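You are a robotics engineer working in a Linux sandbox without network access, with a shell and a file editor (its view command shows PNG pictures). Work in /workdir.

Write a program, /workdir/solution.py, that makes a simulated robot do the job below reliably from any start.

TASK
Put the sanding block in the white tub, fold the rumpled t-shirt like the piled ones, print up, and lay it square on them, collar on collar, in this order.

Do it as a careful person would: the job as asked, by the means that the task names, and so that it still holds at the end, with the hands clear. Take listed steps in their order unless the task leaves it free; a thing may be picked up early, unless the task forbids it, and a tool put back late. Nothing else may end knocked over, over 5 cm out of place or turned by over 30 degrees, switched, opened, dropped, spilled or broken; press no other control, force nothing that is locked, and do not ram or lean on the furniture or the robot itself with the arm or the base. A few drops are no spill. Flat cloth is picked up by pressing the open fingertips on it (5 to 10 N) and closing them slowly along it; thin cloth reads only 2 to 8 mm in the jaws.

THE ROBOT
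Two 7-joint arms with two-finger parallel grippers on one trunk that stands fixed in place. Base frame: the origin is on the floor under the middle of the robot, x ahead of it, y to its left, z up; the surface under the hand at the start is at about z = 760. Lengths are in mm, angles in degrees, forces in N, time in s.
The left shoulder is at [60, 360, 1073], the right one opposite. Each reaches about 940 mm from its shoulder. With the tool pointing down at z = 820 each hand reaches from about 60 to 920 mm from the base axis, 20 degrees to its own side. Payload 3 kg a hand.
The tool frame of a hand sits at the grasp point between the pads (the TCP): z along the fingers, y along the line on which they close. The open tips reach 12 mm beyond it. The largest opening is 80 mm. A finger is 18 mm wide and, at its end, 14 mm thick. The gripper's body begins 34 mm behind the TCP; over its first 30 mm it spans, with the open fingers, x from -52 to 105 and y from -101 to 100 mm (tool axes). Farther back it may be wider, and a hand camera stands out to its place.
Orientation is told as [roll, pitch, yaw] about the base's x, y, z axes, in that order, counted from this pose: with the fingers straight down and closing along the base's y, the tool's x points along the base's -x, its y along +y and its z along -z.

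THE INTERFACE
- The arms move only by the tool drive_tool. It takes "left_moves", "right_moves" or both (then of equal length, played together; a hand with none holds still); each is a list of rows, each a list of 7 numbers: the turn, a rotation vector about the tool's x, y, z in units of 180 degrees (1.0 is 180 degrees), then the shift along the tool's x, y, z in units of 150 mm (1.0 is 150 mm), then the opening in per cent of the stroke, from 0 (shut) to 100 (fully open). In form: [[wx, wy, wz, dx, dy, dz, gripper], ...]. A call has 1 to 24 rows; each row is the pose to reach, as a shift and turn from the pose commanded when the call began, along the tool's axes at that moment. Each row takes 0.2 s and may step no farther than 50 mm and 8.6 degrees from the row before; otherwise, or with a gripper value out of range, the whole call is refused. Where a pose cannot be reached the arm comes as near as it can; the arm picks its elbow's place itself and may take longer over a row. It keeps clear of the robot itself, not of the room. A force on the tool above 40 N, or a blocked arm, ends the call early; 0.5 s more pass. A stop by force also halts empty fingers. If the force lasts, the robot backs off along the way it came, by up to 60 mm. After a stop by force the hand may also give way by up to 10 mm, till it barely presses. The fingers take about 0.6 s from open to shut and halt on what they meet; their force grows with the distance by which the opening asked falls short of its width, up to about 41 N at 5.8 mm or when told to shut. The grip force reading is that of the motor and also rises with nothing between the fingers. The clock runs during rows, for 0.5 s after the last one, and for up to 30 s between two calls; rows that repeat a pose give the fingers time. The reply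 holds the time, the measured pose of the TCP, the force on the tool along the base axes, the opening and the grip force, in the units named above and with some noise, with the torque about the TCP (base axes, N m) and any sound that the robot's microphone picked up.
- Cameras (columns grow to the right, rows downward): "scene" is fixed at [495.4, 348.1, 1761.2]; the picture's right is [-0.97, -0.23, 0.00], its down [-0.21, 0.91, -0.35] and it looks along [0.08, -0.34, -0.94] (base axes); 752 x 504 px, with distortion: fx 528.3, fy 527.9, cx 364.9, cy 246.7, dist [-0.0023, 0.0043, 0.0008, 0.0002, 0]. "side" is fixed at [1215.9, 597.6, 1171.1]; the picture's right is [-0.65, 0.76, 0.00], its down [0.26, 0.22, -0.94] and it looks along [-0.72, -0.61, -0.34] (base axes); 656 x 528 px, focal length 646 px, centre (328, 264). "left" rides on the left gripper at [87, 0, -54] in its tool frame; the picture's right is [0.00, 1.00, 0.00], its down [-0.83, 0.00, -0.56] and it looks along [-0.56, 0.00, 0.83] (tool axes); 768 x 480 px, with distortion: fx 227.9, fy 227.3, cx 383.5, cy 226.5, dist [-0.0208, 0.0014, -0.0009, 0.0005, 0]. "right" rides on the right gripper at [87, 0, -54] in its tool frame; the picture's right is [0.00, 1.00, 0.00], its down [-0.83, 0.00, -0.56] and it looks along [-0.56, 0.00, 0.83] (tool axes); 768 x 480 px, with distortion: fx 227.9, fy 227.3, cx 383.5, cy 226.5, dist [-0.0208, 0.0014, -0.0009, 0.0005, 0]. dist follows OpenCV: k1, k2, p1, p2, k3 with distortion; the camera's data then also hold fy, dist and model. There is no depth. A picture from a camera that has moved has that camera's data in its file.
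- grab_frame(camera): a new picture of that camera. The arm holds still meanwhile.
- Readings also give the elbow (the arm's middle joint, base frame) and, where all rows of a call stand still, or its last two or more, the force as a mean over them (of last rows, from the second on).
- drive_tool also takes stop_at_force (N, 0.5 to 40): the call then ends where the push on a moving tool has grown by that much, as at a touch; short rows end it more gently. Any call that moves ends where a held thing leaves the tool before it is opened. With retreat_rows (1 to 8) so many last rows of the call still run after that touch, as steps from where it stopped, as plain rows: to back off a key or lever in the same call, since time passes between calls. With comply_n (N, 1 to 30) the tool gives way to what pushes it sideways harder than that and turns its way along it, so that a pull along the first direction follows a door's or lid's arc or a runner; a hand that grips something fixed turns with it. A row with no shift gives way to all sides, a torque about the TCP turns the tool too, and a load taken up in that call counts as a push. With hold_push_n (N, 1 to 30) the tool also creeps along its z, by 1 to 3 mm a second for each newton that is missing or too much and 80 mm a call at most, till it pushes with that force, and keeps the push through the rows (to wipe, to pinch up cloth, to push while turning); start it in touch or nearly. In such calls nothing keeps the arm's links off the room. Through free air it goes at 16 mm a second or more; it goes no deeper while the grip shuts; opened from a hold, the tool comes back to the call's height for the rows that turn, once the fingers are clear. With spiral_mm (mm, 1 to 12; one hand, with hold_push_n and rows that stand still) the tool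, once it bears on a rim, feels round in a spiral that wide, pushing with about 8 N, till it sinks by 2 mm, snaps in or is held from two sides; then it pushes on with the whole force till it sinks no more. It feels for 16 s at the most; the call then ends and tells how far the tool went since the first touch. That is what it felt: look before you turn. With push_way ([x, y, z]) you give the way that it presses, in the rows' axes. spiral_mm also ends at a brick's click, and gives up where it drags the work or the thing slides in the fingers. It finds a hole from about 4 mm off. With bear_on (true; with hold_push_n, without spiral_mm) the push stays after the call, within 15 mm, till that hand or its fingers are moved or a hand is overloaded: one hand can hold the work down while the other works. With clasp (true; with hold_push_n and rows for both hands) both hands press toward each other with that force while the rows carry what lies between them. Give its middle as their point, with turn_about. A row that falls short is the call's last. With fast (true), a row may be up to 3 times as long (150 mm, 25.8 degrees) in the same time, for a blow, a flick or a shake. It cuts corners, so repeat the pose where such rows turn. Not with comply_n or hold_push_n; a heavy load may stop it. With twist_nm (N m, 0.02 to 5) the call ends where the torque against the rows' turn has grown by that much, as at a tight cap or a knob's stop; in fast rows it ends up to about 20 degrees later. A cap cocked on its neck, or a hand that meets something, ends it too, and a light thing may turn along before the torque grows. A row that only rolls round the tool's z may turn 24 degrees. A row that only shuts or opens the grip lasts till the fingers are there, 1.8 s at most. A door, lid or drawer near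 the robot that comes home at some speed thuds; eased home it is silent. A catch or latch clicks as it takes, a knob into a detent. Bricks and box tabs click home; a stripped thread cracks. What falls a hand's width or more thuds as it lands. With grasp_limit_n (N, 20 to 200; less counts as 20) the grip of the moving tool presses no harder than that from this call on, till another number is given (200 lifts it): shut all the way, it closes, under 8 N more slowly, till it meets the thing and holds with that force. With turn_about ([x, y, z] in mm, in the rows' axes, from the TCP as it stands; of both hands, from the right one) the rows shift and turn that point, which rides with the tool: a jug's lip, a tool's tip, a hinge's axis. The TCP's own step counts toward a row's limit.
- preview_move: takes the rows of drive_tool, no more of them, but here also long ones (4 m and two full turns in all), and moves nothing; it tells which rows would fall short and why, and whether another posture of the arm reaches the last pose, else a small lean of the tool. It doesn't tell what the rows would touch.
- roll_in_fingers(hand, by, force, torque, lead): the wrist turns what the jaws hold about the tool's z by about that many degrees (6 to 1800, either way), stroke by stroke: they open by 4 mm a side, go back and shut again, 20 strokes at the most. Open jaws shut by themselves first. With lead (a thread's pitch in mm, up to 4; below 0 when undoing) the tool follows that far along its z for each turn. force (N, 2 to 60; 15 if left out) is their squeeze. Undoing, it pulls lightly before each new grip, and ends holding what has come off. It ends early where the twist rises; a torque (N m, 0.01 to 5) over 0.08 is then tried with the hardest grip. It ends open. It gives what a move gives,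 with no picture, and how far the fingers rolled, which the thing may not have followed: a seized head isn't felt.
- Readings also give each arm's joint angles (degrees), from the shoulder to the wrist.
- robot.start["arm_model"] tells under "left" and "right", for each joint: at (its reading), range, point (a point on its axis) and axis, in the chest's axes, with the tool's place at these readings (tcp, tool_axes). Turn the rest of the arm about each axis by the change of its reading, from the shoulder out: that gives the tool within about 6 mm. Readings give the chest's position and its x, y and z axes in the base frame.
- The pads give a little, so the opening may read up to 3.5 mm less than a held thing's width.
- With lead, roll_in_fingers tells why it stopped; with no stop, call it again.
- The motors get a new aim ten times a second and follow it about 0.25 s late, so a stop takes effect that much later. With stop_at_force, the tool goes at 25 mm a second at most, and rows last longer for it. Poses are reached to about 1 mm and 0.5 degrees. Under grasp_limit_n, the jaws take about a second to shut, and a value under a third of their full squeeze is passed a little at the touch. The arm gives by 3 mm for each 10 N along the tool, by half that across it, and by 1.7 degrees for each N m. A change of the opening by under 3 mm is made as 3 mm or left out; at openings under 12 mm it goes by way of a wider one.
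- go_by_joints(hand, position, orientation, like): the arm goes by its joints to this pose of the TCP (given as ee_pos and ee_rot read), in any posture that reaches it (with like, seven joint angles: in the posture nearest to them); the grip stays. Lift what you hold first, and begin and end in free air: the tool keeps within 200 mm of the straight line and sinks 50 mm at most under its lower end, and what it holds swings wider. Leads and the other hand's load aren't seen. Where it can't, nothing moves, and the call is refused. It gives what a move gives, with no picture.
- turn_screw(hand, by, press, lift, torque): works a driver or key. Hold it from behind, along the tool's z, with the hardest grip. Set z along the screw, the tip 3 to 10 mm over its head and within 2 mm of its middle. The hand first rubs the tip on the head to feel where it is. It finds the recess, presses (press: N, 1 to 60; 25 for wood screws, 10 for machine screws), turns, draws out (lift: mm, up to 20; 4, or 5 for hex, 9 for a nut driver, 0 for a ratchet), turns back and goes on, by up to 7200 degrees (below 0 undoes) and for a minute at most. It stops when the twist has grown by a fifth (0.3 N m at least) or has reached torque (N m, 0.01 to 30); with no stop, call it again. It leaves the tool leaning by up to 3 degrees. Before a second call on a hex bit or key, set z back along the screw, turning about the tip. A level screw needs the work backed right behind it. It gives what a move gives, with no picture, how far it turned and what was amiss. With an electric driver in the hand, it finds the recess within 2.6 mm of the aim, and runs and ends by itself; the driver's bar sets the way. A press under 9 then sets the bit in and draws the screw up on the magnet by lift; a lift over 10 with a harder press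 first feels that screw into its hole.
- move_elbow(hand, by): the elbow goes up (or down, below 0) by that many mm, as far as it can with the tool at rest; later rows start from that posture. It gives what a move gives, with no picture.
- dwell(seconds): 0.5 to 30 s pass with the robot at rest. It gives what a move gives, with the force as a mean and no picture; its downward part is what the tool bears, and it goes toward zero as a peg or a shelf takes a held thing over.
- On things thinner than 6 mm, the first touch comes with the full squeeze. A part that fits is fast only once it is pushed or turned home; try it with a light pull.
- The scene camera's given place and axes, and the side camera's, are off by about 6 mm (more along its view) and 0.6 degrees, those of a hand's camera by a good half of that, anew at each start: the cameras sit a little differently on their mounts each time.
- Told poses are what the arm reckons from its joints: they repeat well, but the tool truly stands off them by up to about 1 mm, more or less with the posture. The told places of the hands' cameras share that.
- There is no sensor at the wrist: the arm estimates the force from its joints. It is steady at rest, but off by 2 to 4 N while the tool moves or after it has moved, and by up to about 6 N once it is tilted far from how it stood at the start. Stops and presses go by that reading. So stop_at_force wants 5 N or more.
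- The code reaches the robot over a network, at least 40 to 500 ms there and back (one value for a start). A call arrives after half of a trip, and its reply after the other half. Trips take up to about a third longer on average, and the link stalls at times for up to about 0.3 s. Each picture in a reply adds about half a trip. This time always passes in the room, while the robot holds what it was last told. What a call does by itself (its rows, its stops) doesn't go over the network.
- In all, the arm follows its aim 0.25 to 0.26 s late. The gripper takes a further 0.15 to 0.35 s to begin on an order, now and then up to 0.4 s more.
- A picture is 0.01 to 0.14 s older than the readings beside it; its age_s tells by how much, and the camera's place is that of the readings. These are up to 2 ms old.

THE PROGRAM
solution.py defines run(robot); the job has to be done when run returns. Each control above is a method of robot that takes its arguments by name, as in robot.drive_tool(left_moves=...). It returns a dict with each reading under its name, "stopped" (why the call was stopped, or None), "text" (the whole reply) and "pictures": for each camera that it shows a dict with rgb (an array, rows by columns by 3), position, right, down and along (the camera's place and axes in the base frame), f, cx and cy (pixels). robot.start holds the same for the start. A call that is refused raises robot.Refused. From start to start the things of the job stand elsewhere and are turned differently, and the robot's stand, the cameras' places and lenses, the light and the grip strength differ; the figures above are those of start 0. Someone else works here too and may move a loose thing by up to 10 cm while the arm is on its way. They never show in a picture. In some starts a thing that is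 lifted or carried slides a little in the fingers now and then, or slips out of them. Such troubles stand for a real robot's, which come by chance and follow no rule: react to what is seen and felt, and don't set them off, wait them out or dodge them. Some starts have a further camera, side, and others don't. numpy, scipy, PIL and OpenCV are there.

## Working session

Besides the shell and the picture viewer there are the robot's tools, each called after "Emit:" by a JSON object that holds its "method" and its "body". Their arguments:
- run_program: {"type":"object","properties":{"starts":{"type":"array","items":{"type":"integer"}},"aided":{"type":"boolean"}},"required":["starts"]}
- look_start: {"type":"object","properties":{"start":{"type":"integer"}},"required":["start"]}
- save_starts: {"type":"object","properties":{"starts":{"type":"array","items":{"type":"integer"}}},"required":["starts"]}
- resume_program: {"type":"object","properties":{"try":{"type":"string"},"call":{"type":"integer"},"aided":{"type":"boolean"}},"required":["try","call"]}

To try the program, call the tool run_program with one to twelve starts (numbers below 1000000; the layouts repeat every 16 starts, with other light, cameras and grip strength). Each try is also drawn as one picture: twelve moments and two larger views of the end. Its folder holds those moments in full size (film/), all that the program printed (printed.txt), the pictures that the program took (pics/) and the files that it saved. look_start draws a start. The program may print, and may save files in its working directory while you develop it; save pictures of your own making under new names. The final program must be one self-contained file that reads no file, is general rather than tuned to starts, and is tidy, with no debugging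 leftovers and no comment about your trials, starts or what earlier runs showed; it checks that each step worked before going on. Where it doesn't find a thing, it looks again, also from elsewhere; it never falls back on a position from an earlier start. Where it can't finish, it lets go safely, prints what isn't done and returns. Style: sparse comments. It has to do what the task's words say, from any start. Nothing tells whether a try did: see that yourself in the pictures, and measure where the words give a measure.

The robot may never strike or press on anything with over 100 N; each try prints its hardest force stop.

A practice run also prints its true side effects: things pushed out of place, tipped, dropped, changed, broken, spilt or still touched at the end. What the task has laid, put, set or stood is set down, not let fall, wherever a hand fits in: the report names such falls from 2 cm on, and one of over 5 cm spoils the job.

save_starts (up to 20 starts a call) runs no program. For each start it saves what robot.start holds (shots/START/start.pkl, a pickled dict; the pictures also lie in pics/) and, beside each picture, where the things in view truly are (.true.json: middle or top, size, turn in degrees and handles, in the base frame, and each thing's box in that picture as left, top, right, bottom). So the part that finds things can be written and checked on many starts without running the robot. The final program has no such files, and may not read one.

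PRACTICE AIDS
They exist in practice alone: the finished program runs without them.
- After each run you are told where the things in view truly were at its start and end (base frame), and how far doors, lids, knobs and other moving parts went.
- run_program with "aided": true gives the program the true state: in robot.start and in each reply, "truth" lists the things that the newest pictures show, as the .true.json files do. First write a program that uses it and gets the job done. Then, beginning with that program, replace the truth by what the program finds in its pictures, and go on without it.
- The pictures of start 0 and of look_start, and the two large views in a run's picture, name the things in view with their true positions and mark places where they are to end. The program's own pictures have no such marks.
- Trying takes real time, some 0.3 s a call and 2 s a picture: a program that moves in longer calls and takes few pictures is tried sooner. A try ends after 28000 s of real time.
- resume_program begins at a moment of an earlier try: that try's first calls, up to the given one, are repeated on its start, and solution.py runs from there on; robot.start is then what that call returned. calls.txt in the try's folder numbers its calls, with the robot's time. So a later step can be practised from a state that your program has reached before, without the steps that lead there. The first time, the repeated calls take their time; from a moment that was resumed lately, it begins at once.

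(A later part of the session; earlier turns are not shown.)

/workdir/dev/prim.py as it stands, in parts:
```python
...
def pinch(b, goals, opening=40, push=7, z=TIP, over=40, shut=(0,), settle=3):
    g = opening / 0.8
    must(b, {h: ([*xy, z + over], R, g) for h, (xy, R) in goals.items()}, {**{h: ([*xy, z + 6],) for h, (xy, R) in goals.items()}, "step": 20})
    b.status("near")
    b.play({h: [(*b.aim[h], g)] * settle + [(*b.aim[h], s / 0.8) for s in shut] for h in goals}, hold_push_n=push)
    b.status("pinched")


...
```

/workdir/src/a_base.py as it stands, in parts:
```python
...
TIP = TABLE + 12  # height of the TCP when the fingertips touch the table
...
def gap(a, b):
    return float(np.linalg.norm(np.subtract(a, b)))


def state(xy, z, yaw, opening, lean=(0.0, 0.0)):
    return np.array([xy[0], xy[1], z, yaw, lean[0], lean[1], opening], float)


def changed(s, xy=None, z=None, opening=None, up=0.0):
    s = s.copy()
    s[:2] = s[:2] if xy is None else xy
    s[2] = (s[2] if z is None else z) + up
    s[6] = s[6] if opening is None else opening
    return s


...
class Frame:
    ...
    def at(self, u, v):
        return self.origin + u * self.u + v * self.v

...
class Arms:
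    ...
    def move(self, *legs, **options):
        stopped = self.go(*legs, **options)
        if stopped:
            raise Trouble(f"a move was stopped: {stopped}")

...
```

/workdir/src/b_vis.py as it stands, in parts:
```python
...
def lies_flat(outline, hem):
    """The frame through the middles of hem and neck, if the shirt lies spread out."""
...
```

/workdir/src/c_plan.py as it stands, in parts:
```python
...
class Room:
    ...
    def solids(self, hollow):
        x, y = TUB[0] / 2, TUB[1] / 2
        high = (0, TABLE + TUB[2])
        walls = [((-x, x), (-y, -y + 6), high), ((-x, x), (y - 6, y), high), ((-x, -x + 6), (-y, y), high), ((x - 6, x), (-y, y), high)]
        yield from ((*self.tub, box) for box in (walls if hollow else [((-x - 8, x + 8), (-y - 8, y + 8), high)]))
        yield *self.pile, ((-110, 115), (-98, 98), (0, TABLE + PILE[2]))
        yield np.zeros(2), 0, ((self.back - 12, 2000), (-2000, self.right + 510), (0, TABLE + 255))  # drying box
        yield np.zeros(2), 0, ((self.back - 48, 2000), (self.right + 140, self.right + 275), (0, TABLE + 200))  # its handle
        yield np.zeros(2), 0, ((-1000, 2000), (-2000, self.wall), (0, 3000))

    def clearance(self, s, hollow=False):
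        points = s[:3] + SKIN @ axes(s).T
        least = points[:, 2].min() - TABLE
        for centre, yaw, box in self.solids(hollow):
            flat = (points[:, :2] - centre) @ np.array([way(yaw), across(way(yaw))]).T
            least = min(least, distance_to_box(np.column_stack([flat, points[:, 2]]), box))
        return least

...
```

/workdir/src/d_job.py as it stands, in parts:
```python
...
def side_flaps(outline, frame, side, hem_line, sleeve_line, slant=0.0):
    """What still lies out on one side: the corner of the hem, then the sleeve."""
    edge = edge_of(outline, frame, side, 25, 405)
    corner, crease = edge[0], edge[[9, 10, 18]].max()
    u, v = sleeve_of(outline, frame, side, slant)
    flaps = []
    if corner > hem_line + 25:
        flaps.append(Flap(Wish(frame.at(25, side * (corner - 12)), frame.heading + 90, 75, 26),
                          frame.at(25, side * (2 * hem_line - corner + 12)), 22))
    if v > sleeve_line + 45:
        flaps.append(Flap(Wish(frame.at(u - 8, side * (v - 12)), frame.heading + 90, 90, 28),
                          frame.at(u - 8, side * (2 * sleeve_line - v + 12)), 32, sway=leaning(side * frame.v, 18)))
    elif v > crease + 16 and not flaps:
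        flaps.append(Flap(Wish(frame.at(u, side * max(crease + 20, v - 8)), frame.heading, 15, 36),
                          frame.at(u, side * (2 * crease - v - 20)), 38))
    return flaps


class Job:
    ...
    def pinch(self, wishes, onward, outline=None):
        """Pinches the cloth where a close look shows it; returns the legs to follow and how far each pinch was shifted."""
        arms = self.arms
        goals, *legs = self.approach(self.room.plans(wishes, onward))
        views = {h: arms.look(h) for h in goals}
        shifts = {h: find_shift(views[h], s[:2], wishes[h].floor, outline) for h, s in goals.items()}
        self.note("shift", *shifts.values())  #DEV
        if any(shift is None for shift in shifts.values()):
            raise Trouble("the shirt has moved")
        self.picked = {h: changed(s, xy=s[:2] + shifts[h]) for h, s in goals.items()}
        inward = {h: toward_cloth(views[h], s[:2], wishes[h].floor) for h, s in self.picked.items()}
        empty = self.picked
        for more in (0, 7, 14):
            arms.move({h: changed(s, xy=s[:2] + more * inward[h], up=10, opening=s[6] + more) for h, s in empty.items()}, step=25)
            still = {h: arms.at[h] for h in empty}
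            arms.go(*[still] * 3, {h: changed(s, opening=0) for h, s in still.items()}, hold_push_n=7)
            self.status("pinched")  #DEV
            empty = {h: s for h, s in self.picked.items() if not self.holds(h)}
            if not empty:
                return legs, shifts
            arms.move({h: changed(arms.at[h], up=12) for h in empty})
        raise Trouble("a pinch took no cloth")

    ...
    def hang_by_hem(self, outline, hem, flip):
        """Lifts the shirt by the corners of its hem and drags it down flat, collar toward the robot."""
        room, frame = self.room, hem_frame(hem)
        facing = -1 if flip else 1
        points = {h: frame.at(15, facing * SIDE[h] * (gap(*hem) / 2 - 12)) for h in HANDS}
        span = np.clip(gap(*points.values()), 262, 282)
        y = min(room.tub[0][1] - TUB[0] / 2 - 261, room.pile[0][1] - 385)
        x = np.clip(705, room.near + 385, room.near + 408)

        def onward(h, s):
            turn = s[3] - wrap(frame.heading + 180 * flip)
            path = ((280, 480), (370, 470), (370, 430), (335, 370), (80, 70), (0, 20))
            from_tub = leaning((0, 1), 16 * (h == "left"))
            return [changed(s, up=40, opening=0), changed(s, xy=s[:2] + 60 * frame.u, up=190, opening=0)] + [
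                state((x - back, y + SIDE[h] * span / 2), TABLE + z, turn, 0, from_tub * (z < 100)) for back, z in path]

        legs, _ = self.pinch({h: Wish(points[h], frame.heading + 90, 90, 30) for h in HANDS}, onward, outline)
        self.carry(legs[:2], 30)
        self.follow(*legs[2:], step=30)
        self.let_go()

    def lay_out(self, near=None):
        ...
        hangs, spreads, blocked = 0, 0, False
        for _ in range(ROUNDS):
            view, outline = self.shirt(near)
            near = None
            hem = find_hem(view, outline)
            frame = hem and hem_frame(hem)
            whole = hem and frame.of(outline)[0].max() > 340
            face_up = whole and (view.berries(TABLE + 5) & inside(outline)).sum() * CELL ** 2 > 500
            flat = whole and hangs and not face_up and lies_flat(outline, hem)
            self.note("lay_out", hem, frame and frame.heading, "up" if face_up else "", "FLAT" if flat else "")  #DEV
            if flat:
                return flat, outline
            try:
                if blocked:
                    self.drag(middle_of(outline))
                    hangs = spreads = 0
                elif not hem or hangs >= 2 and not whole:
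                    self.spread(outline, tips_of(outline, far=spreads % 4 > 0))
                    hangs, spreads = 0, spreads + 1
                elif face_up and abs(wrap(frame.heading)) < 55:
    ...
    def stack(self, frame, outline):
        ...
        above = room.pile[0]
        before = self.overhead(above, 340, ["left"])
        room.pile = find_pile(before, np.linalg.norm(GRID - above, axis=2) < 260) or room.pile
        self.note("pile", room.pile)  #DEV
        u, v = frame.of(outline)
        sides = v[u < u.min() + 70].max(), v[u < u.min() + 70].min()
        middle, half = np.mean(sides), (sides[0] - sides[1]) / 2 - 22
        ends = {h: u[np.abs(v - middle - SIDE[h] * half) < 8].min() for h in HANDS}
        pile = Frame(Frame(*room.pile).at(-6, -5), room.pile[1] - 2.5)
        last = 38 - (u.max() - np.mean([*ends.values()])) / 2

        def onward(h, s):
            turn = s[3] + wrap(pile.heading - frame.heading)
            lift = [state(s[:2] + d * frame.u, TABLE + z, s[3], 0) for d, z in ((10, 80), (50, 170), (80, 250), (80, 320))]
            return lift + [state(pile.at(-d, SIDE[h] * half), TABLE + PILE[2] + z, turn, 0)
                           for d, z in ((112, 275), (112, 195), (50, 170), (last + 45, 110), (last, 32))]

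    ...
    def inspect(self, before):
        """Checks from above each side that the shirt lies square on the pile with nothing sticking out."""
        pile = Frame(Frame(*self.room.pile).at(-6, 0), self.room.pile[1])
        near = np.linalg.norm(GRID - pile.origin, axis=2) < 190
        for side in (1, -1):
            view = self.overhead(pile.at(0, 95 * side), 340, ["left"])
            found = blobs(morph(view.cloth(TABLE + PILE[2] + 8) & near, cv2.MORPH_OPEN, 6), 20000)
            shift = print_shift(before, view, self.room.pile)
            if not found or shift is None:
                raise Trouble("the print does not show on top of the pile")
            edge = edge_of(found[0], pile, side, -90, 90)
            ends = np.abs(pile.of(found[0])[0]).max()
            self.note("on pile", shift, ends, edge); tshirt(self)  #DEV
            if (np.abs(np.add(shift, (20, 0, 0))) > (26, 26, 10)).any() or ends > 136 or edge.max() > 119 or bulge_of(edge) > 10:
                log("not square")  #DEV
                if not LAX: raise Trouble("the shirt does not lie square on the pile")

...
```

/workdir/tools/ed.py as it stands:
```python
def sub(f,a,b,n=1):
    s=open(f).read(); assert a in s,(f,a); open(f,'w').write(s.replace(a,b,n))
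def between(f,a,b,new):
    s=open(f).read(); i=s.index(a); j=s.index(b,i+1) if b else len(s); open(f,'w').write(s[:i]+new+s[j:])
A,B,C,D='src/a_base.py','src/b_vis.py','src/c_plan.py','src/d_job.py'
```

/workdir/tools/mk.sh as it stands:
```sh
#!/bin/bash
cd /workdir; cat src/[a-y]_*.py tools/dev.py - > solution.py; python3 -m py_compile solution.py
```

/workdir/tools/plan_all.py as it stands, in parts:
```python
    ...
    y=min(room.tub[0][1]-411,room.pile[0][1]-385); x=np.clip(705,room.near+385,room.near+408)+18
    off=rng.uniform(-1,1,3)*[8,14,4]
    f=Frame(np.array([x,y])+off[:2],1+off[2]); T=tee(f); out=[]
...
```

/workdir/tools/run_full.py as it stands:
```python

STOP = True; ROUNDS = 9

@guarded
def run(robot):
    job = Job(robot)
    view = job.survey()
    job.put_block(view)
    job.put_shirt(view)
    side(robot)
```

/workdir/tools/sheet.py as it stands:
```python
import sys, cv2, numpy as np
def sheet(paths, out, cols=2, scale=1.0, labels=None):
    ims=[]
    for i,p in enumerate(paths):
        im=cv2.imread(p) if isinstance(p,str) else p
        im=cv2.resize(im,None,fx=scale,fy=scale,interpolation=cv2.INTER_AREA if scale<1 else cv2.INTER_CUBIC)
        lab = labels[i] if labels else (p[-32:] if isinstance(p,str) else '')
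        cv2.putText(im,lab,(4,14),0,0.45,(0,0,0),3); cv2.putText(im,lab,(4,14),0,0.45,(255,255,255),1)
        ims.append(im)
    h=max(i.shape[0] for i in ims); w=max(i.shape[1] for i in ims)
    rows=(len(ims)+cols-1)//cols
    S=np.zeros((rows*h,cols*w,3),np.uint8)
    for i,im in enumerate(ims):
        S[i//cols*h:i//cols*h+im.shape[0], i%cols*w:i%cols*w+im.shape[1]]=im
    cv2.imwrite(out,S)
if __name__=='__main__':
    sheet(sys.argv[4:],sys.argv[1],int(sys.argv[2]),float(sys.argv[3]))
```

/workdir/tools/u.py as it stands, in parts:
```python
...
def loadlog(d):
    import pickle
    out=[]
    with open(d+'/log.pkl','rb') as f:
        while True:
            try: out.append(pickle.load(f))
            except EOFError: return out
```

View /workdir/view/a.png

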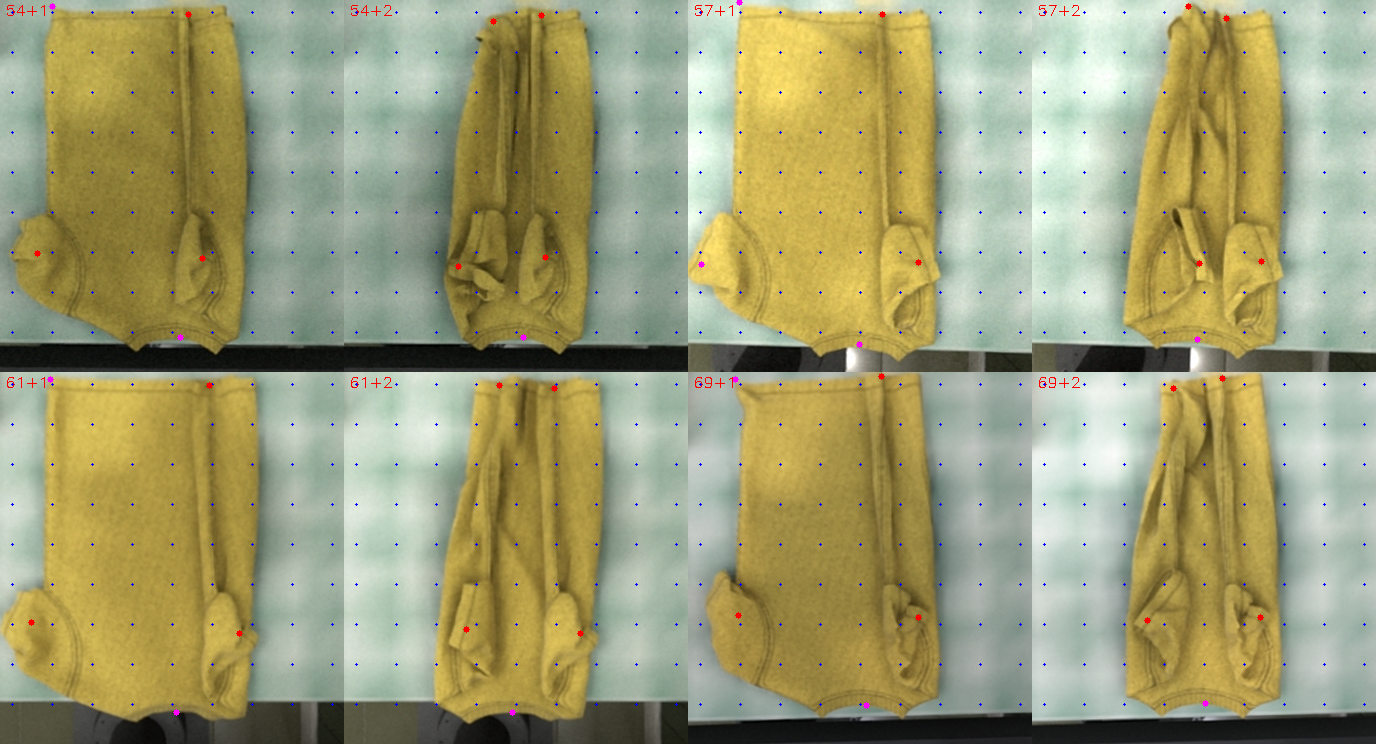

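```bash
cd /workdir; sed 's/{[^}]*} //g' runs/049_start69/dev.txt | sed -n '/lay_out/,/FLAT/p' | cut -c1-130 | head -40; python3 - <<'EOF'
import re,glob
for d in sorted(glob.glob('runs/049_*/dev.txt')+glob.glob('runs/046_*/dev.txt')):
    t=open(d).read(); tub=re.findall(r'tub close \[\[(\d+), (\d+)\]',t)[-1]; h=eval(re.findall(r'lay_out (\[\[.*?\]\]) (-?\d+)\s+FLAT',t)[0][0]); print(h[1][1]-int(tub[1]),(h[0][1]+h[1][1])/2-int(tub[1]),end=' | ')
EOF
python3 tools/lay.py 49 69
```

```text
hemcost 6.0 [61] lay_out None None  
[71] shift [0, 0] [0, 0]
[80] pinched l[256,9,778,-142,0,0] w2.8 r[429,-111,776,193,0,0] w4.5
[94] taut 504  the force on the tool changed l[396,53,1200,0,0,0] w2.8 r[396,-451,1201,0,0,0] w2.6
hemcost 0.4 [109] lay_out [[513, -357], [556, -48]] -8  
w0.02 w0.03 [117] shift [3, 1] [1, -1]
[126] pinched l[542,-57,775,37,0,0] w3.9 r[502,-345,774,-8,0,0] w0.0
[131] pinched l[542,-57,775,37,0,0] w3.9 r[499,-338,774,-8,0,0] w0.0
[136] pinched l[542,-57,775,37,0,0] w3.9 r[495,-332,778,-8,0,0] w0.0
trouble: a pinch took no cloth
hemcost -0.1 [150] lay_out [[513, -353], [556, -40]] -8  
w0.02 w0.03 [156] shift [1, 1] [3, -1]
[162] pinched l[542,-49,775,52,0,0] w3.2 r[502,-341,774,-8,0,0] w0.0
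[168] pinched l[542,-50,775,52,0,0] w3.2 r[499,-334,774,-8,0,0] w0.0
[173] pinched l[542,-50,775,52,0,0] w3.2 r[496,-328,777,-8,0,0] w0.0
trouble: a pinch took no cloth
hemcost -0.2 [187] lay_out [[515, -347], [553, -33]] -7  
w0.02 w0.03 [194] shift [1, 1] [3, -1]
[200] pinched l[539,-43,775,53,0,0] w3.3 r[504,-335,774,-7,0,0] w0.0
[205] pinched l[539,-43,775,53,0,0] w3.3 r[501,-328,774,-7,0,0] w0.0
[210] pinched l[539,-43,775,53,0,0] w3.3 r[496,-322,778,-6,0,0] w0.0
trouble: a pinch took no cloth
hemcost -0.1 [226] lay_out [[520, -336], [547, -25]] -5  
w0.04 w0.03 [233] shift [3, 1] [1, 0]
[238] pinched l[535,-34,776,40,7,-9] w3.3 r[507,-323,774,-5,0,0] w0.0
[243] pinched l[535,-34,776,40,7,-9] w3.3 r[504,-317,774,-5,0,0] w3.5
hemcost -0.8 flat? len 414 skew 4 body 144..166 sh 177 [265] lay_out [[625, -355], [612, -56]] 2  FLAT
-254 -400.5 | -254 -411.0 | -263 -410.5 | -256 -407.0 | -252 -406.5 | -254 -407.5 | -261 -413.0 | Traceback (most recent call last):
  File "<stdin>", line 3, in <module>
IndexError: list index out of range
```

View /workdir/view/a.png

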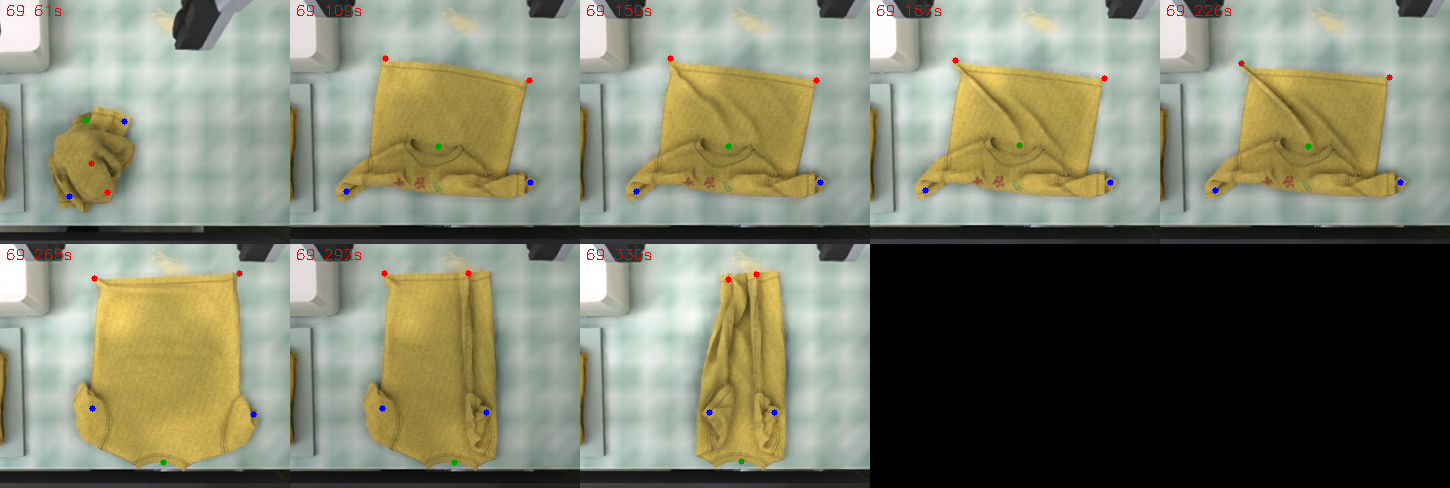

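```bash
cd /workdir; cat > /tmp/pi.py <<'EOF'
exec(open('/workdir/tools/u.py').read())
import sys
allr=[]
for d in sorted(sum((glob.glob('runs/%s_*'%r) for r in sys.argv[1].split(',')),[])):
    L=loadlog(d)
    for i,(n,kw,r) in enumerate(L):
        if 'hold_push_n' in kw:
            p=L[i-1][2]
            for h in ('left','right'):
                if h+'_moves' in kw:
                    row=(d[5:],i,h[0],round(p[h+'_width']),round(p[h+'_ee_pos'][2],1),round(p[h+'_contact_force'][2],1),round(r[h+'_ee_pos'][2],1),round(r[h+'_contact_force'][2],1),r[h+'_width'],round(r['time']-p['time'],1),len(kw)-1)
                    allr.append(row)
                    if r[h+'_width']<1.45: print(*row)
A=np.array([r[3:] for r in allr],float); ok=A[:,5]>1.45
print(len(A),ok.sum()); print('ok  ',np.percentile(A[ok],[5,50,95],axis=0).round(1).tolist()); print('fail',np.percentile(A[~ok],[5,50,95],axis=0).round(1).tolist())
print(loadlog('runs/049_start69')[40][2]['text'][:100])
for n,kw,r in loadlog('runs/049_start69'):
    if 'hold_push_n' in kw and r['right_width']<1: print([l for l in r['text'].split('\n') if not l.startswith(('left_','right_','time','chest'))][:3]); break
EOF
python3 /tmp/pi.py 043,045,046,048,049 | cut -c1-400
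```

```text
043_start32 93 l 36 782.2 0.6 776.2 5.8 0.0 2.5 2
043_start37 43 l 42 782.7 1.9 777.9 6.6 0.0 6.5 2
043_start40 80 l 26 781.9 1.7 774.8 7.2 0.0 6.5 2
043_start40 83 l 36 782.4 3.1 778.4 3.1 0.0 2.2 1
043_start40 86 l 46 782.3 2.9 777.0 2.4 0.0 3.0 1
045_start39 98 l 30 781.7 2.2 774.1 7.3 0.0 2.6 2
045_start39 629 l 42 782.4 1.1 775.9 6.7 0.0 3.0 2
049_start49 80 l 26 781.8 -0.5 774.6 6.9 0.0 6.3 2
049_start63 77 l 26 781.6 2.1 774.1 6.9 0.0 3.0 2
049_start69 61 r 30 781.9 1.9 774.1 7.3 0.0 6.4 2
049_start69 64 r 37 782.6 -0.4 773.9 7.6 0.0 2.4 1
049_start69 67 r 44 781.5 1.5 778.1 1.8 0.0 2.6 1
049_start69 83 r 30 781.0 1.4 773.9 10.0 0.0 3.0 2
049_start69 86 r 37 781.8 0.9 774.0 6.6 0.0 2.8 1
049_start69 89 r 44 782.8 1.2 777.3 1.8 0.0 2.5 1
049_start69 105 r 30 781.4 1.4 773.8 6.8 0.0 2.8 2
049_start69 108 r 37 782.0 1.6 774.0 6.9 0.0 3.2 1
049_start69 111 r 44 781.9 1.4 777.8 0.4 0.0 2.4 1
049_start69 127 r 30 782.5 2.1 774.1 6.7 0.0 3.0 2
337 318
ok   [[26.0, 781.2, -0.9, 774.1, 5.8, 2.2, 2.3, 2.0], [30.0, 782.1, 0.7, 775.8, 7.0, 3.6, 3.4, 2.0], [48.0, 783.0, 2.7, 779.8, 8.1, 7.5, 6.4, 2.0]]
fail [[26.0, 781.4, -0.4, 773.9, 1.7, 0.0, 2.4, 1.0], [36.0, 781.9, 1.5, 774.6, 6.7, 0.0, 3.0, 2.0], [44.2, 782.7, 2.9, 778.1, 7.8, 0.0, 6.5, 2.0]]
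taken
["left joints allow a turn about the tool's z of: [320.0, -70.0]", "right joints allow a turn about the tool's z of: [160.0, -270.0]"]
```

```bash
cd /workdir; python3 - <<'EOF'
exec(open('tools/ed.py').read())
sub(D,"frame.heading + 90, 75, 26)","frame.heading + 90, 15, 26)")
sub(D,"TUB[0] / 2 - 261","TUB[0] / 2 - 268")
sub(C,"(-x - 8, x + 8), (-y - 8, y + 8)","(-x - 6, x + 6), (-y - 6, y + 6)")
sub(D,".at(-6, -5)",".at(-9, -5)")
sub(D,".at(-6, 0)",".at(-8, 0)")
between(D,"        for more in (0, 7, 14):","            still = {h",'''        for more, up, push in ((0, 10, 7), (8, 6, 9), (16, 6, 9)):
            ready = {h: changed(s, xy=s[:2] + more * inward[h], up=up, opening=s[6] + more) for h, s in empty.items()}
            arms.move({h: changed(arms.at[h], opening=s[6]) for h, s in ready.items()}, ready, step=25)
''')
sub(D,"hold_push_n=7","hold_push_n=push")
sub(D,'''            flat = whole and hangs and not face_up and lies_flat(outline, hem)
''','''            flat = whole and hangs and not face_up and lies_flat(outline, hem)
            if flat and self.room.clearance(state(flat.at(25, gap(*hem) / 2 - 8), TIP, flat.heading, 26)) < 5:
                flat = None
''')
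sub(D,"np.add(shift, (20, 0, 0))","np.add(shift, (22, 0, 0))")
sub('tools/plan_all.py',"[1]-411","[1]-415"); sub('tools/plan_all.py',"[8,14,4]","[8,9,4]")
EOF
tools/mk.sh < tools/run_full.py; (python3 tools/plan_all.py 2,9,5,6 3 1 > /tmp/p1.txt &  python3 tools/plan_all.py 1,3,11,0,14 2 > /tmp/p2.txt; wait); cat /tmp/p1.txt /tmp/p2.txt | sed 's/|S.*//'
```

```text
2 [0, 8, -3] |H 43^0/-2^0 m35 |R -2^6/-2^0 m23 |L -2^0/-2^0 m35 |F -92^13/88^4 m18 
2 [7, -3, -1] |H 0^0/0^0 m35 |R 0^2/0^0 m23 |L 0^0/0^0 m35 |F X -75^12/105^12 m11 
2 [5, -2, 0] |H 1^0/1^0 m35 |R 1^2/1^0 m23 |L 1^0/1^0 m35 |F X -74^12/106^12 m11 
9 [-8, 5, 0] |H 1^0/1^0 m38 |R -224^22/1^0 m60 |L 1^0/1^0 m80 |F -74^17/91^4 m15 
9 [-3, 5, -2] |H -1^0/-1^0 m38 |R -46^16/-1^0 m76 |L -1^0/44^0 m68 |F -61^14/89^4 m11 
9 [-1, -7, -1] |H 0^0/0^0 m38 |R -225^24/0^0 m60 |L 0^0/0^0 m70 |F -60^18/90^4 m13 
5 [-5, -4, 2] |H 3^0/3^0 m38 |R -102^20/3^0 m16 |L 3^0/3^0 m94 |F -87^13/93^4 m18 
5 [-4, 0, 4] |H -40^0/5^0 m47 |R -85^22/5^0 m13 |L 5^0/5^0 m94 |F -85^13/95^4 m18 
5 [7, 4, 0] |H -44^0/1^0 m47 |R -119^16/1^0 m35 |L 1^0/1^0 m94 |F X -74^12/106^12 m11 
6 [-4, -6, 4] |H 5^0/5^0 m38 |R -85^24/5^0 m14 |L 5^0/35^0 m94 |F -85^13/95^4 m18 
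6 [0, -7, 1] |H 2^0/2^0 m38 |R -103^18/2^0 m19 |L 2^0/47^0 m94 |F -73^12/92^4 m12 
6 [4, 2, 3] |H -41^0/4^12 m47 |R -86^20/4^0 m19 |L 4^0/49^0 m94 |F X -71^12/109^12 m11 
1 [2, -4, -4] |H -3^0/-3^0 m31 |R -3^0/-3^0 m35 |L -3^0/-3^0 m35 |F -78^12/87^4 m12 
1 [-8, 6, 3] |H -41^0/4^0 m32 |R 4^0/4^0 m35 |L 4^0/4^0 m35 |F -86^13/94^4 m18 
3 [2, 4, 0] |H -44^0/1^0 m47 |R 1^8/1^0 m74 |L 1^0/1^0 m78 |F -89^13/91^4 m18 
3 [7, 6, -4] |H -3^0/-3^0 m38 |R -3^0/-3^0 m68 |L -3^0/-33^0 m57 |F -63^11/87^13 m13 
11 [6, -8, 2] |H 3^0/3^0 m38 |R -237^32/3^0 m83 |L 3^0/3^0 m81 |F -57^18/93^4 m13 
11 [-5, 7, 0] |H 1^0/1^0 m38 |R -224^18/1^0 m73 |L 1^0/1^0 m79 |F -74^15/91^4 m15 
0 [-3, -1, -4] |H -3^0/-3^0 m38 |R -3^0/-3^0 m59 |L -3^0/-3^0 m41 |F -63^16/87^4 m13 
0 [-6, 3, 1] |H 2^0/2^0 m38 |R -13^16/2^0 m66 |L 2^0/2^0 m67 |F -73^15/92^4 m15 
14 [2, -2, 4] |H 5^4/5^0 m35 |R -25^16/5^0 m30 |L 5^0/5^0 m35 |F -55^22/95^4 m13 
14 [8, 3, 1] |H 2^6/2^0 m35 |R 2^12/2^0 m28 |L 2^4/2^0 m24 |F X -58^24/92^4 m27 
```

```bash
cd /workdir && ls && wc -l src/* && cat tools/run_full.py && cat tools/dev.py && cat tools/brief.sh
```

```text
__pycache__
dev
pics
runs
shots
solution.py
src
start0
tools
view
  204 src/a_base.py
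  380 src/b_vis.py
   78 src/c_arm.py
  173 src/c_plan.py
  572 src/d_job.py
 1407 total

STOP = True; ROUNDS = 9

@guarded
def run(robot):
    job = Job(robot)
    view = job.survey()
    job.put_block(view)
    job.put_shirt(view)
    side(robot)


def dev_job(robot, n):
    LAY={0:((901,-226),(816,253,-90),(519,337,-92)),1:((851,-176),(741,289,-89),(466,380,-90)),2:((751,-176),(663,292,-92),(369,390,-89)),3:((851,-226),(745,255,-90),(467,303,-87)),4:((901,-226),(795,255,-90),(515,327,-85)),5:((751,-276),(650,198,-88),(369,226,-87)),6:((751,-276),(660,198,-87),(369,170,-87)),7:((851,-176),(745,305,-90),(469,358,-89)),8:((751,-176),(654,299,-90),(361,336,-89)),9:((851,-276),(758,199,-89),(473,224,-88)),10:((751,-176),(647,288,-90),(373,357,-90)),11:((851,-276),(745,205,-90),(464,281,-91)),12:((951,-176),(853,301,-91),(563,344,-88)),13:((951,-176),(845,305,-90),(567,382,-87)),14:((951,-176),(845,298,-88),(568,312,-90)),15:((751,-176),(646,295,-87),(364,362,-91))}
    d,t,p=LAY[n%16]
    job=Job(robot)
    job.room=Room((d[0]-548,d[1]-342,d[0]),(np.array(t[:2],float),t[2]),(np.array(p[:2],float)-[11,3],p[2]+90),job.arms.linkage)
    for h in HANDS:
        if job.arms.width(h)<12: job.arms.at[h][6]=0
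    return job

def side(robot):
    try: robot.grab_frame(camera="side")
    except Exception: pass

def tshirt(job):
    for t in job.arms.last.get("truth",[]):
        if t["name"]=="yellow t-shirt": log("TRUE", str({k:np.round(v).astype(int).tolist() for k,v in t.items() if k in("corners","own_corners","top_z","neck")}).replace(" ",""))


class Logged:
    def __init__(self, robot):
        import pickle
        self._r, self._log, self._p = robot, [], pickle
        self.start, self.Refused = robot.start, robot.Refused
        self._add("start", {}, robot.start)

    def _add(self, name, kw, reply):
        with open("log.pkl", "ab") as f:
            self._p.dump((name, kw, {k: v for k, v in reply.items() if k != "pictures"}), f)

    def __getattr__(self, name):
        def call(**kw):
            reply = getattr(self._r, name)(**kw)
            self._add(name, kw, reply)
            return reply
        return call


def guarded(body):
    def run(robot):
        try:
            body(Logged(robot))
        except Exception as e:
            import traceback
            log(traceback.format_exc()); print("FAILED", repr(e)[:150])
    return run

SINGLE = STOP = LAX = False


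def corners(job, frame, tag=""):
    for t in job.arms.last.get("truth", []):
        if t["name"] == "yellow t-shirt":
            P = np.array(t["own_corners"] + [t["neck"]])
            log(tag, str(np.column_stack([*frame.of(P[:, :2]), P[:, 2]]).round().astype(int).tolist()).replace(" ", ""), t["top_z"])
#!/bin/bash
cd /workdir; for d in $(ls -d runs/$(printf %03d $1)_* | sort -t t -k3 -n); do echo "== ${d##*_} rounds $(grep -c lay_out $d/dev.txt)"; python3 - $d <<'PY'
import re,sys
t=open(sys.argv[1]+'/dev.txt').read()
E=[eval(e) for e in re.findall(r'\] edge (\[.*?\])',t)]
print(' edges',*['%d/%d/%d^%d'%(e[0],e[9],e[18],max(e)) for e in E])
for l in t.split('\n'):
    if re.search('packet|on pile|TROUBLE|BLOCKED|trouble|Error|SHORT|FLAT',l): print(' ',re.sub(r'\{.*?\} ','',l).replace(', ',',')[:190])
PY
done
```

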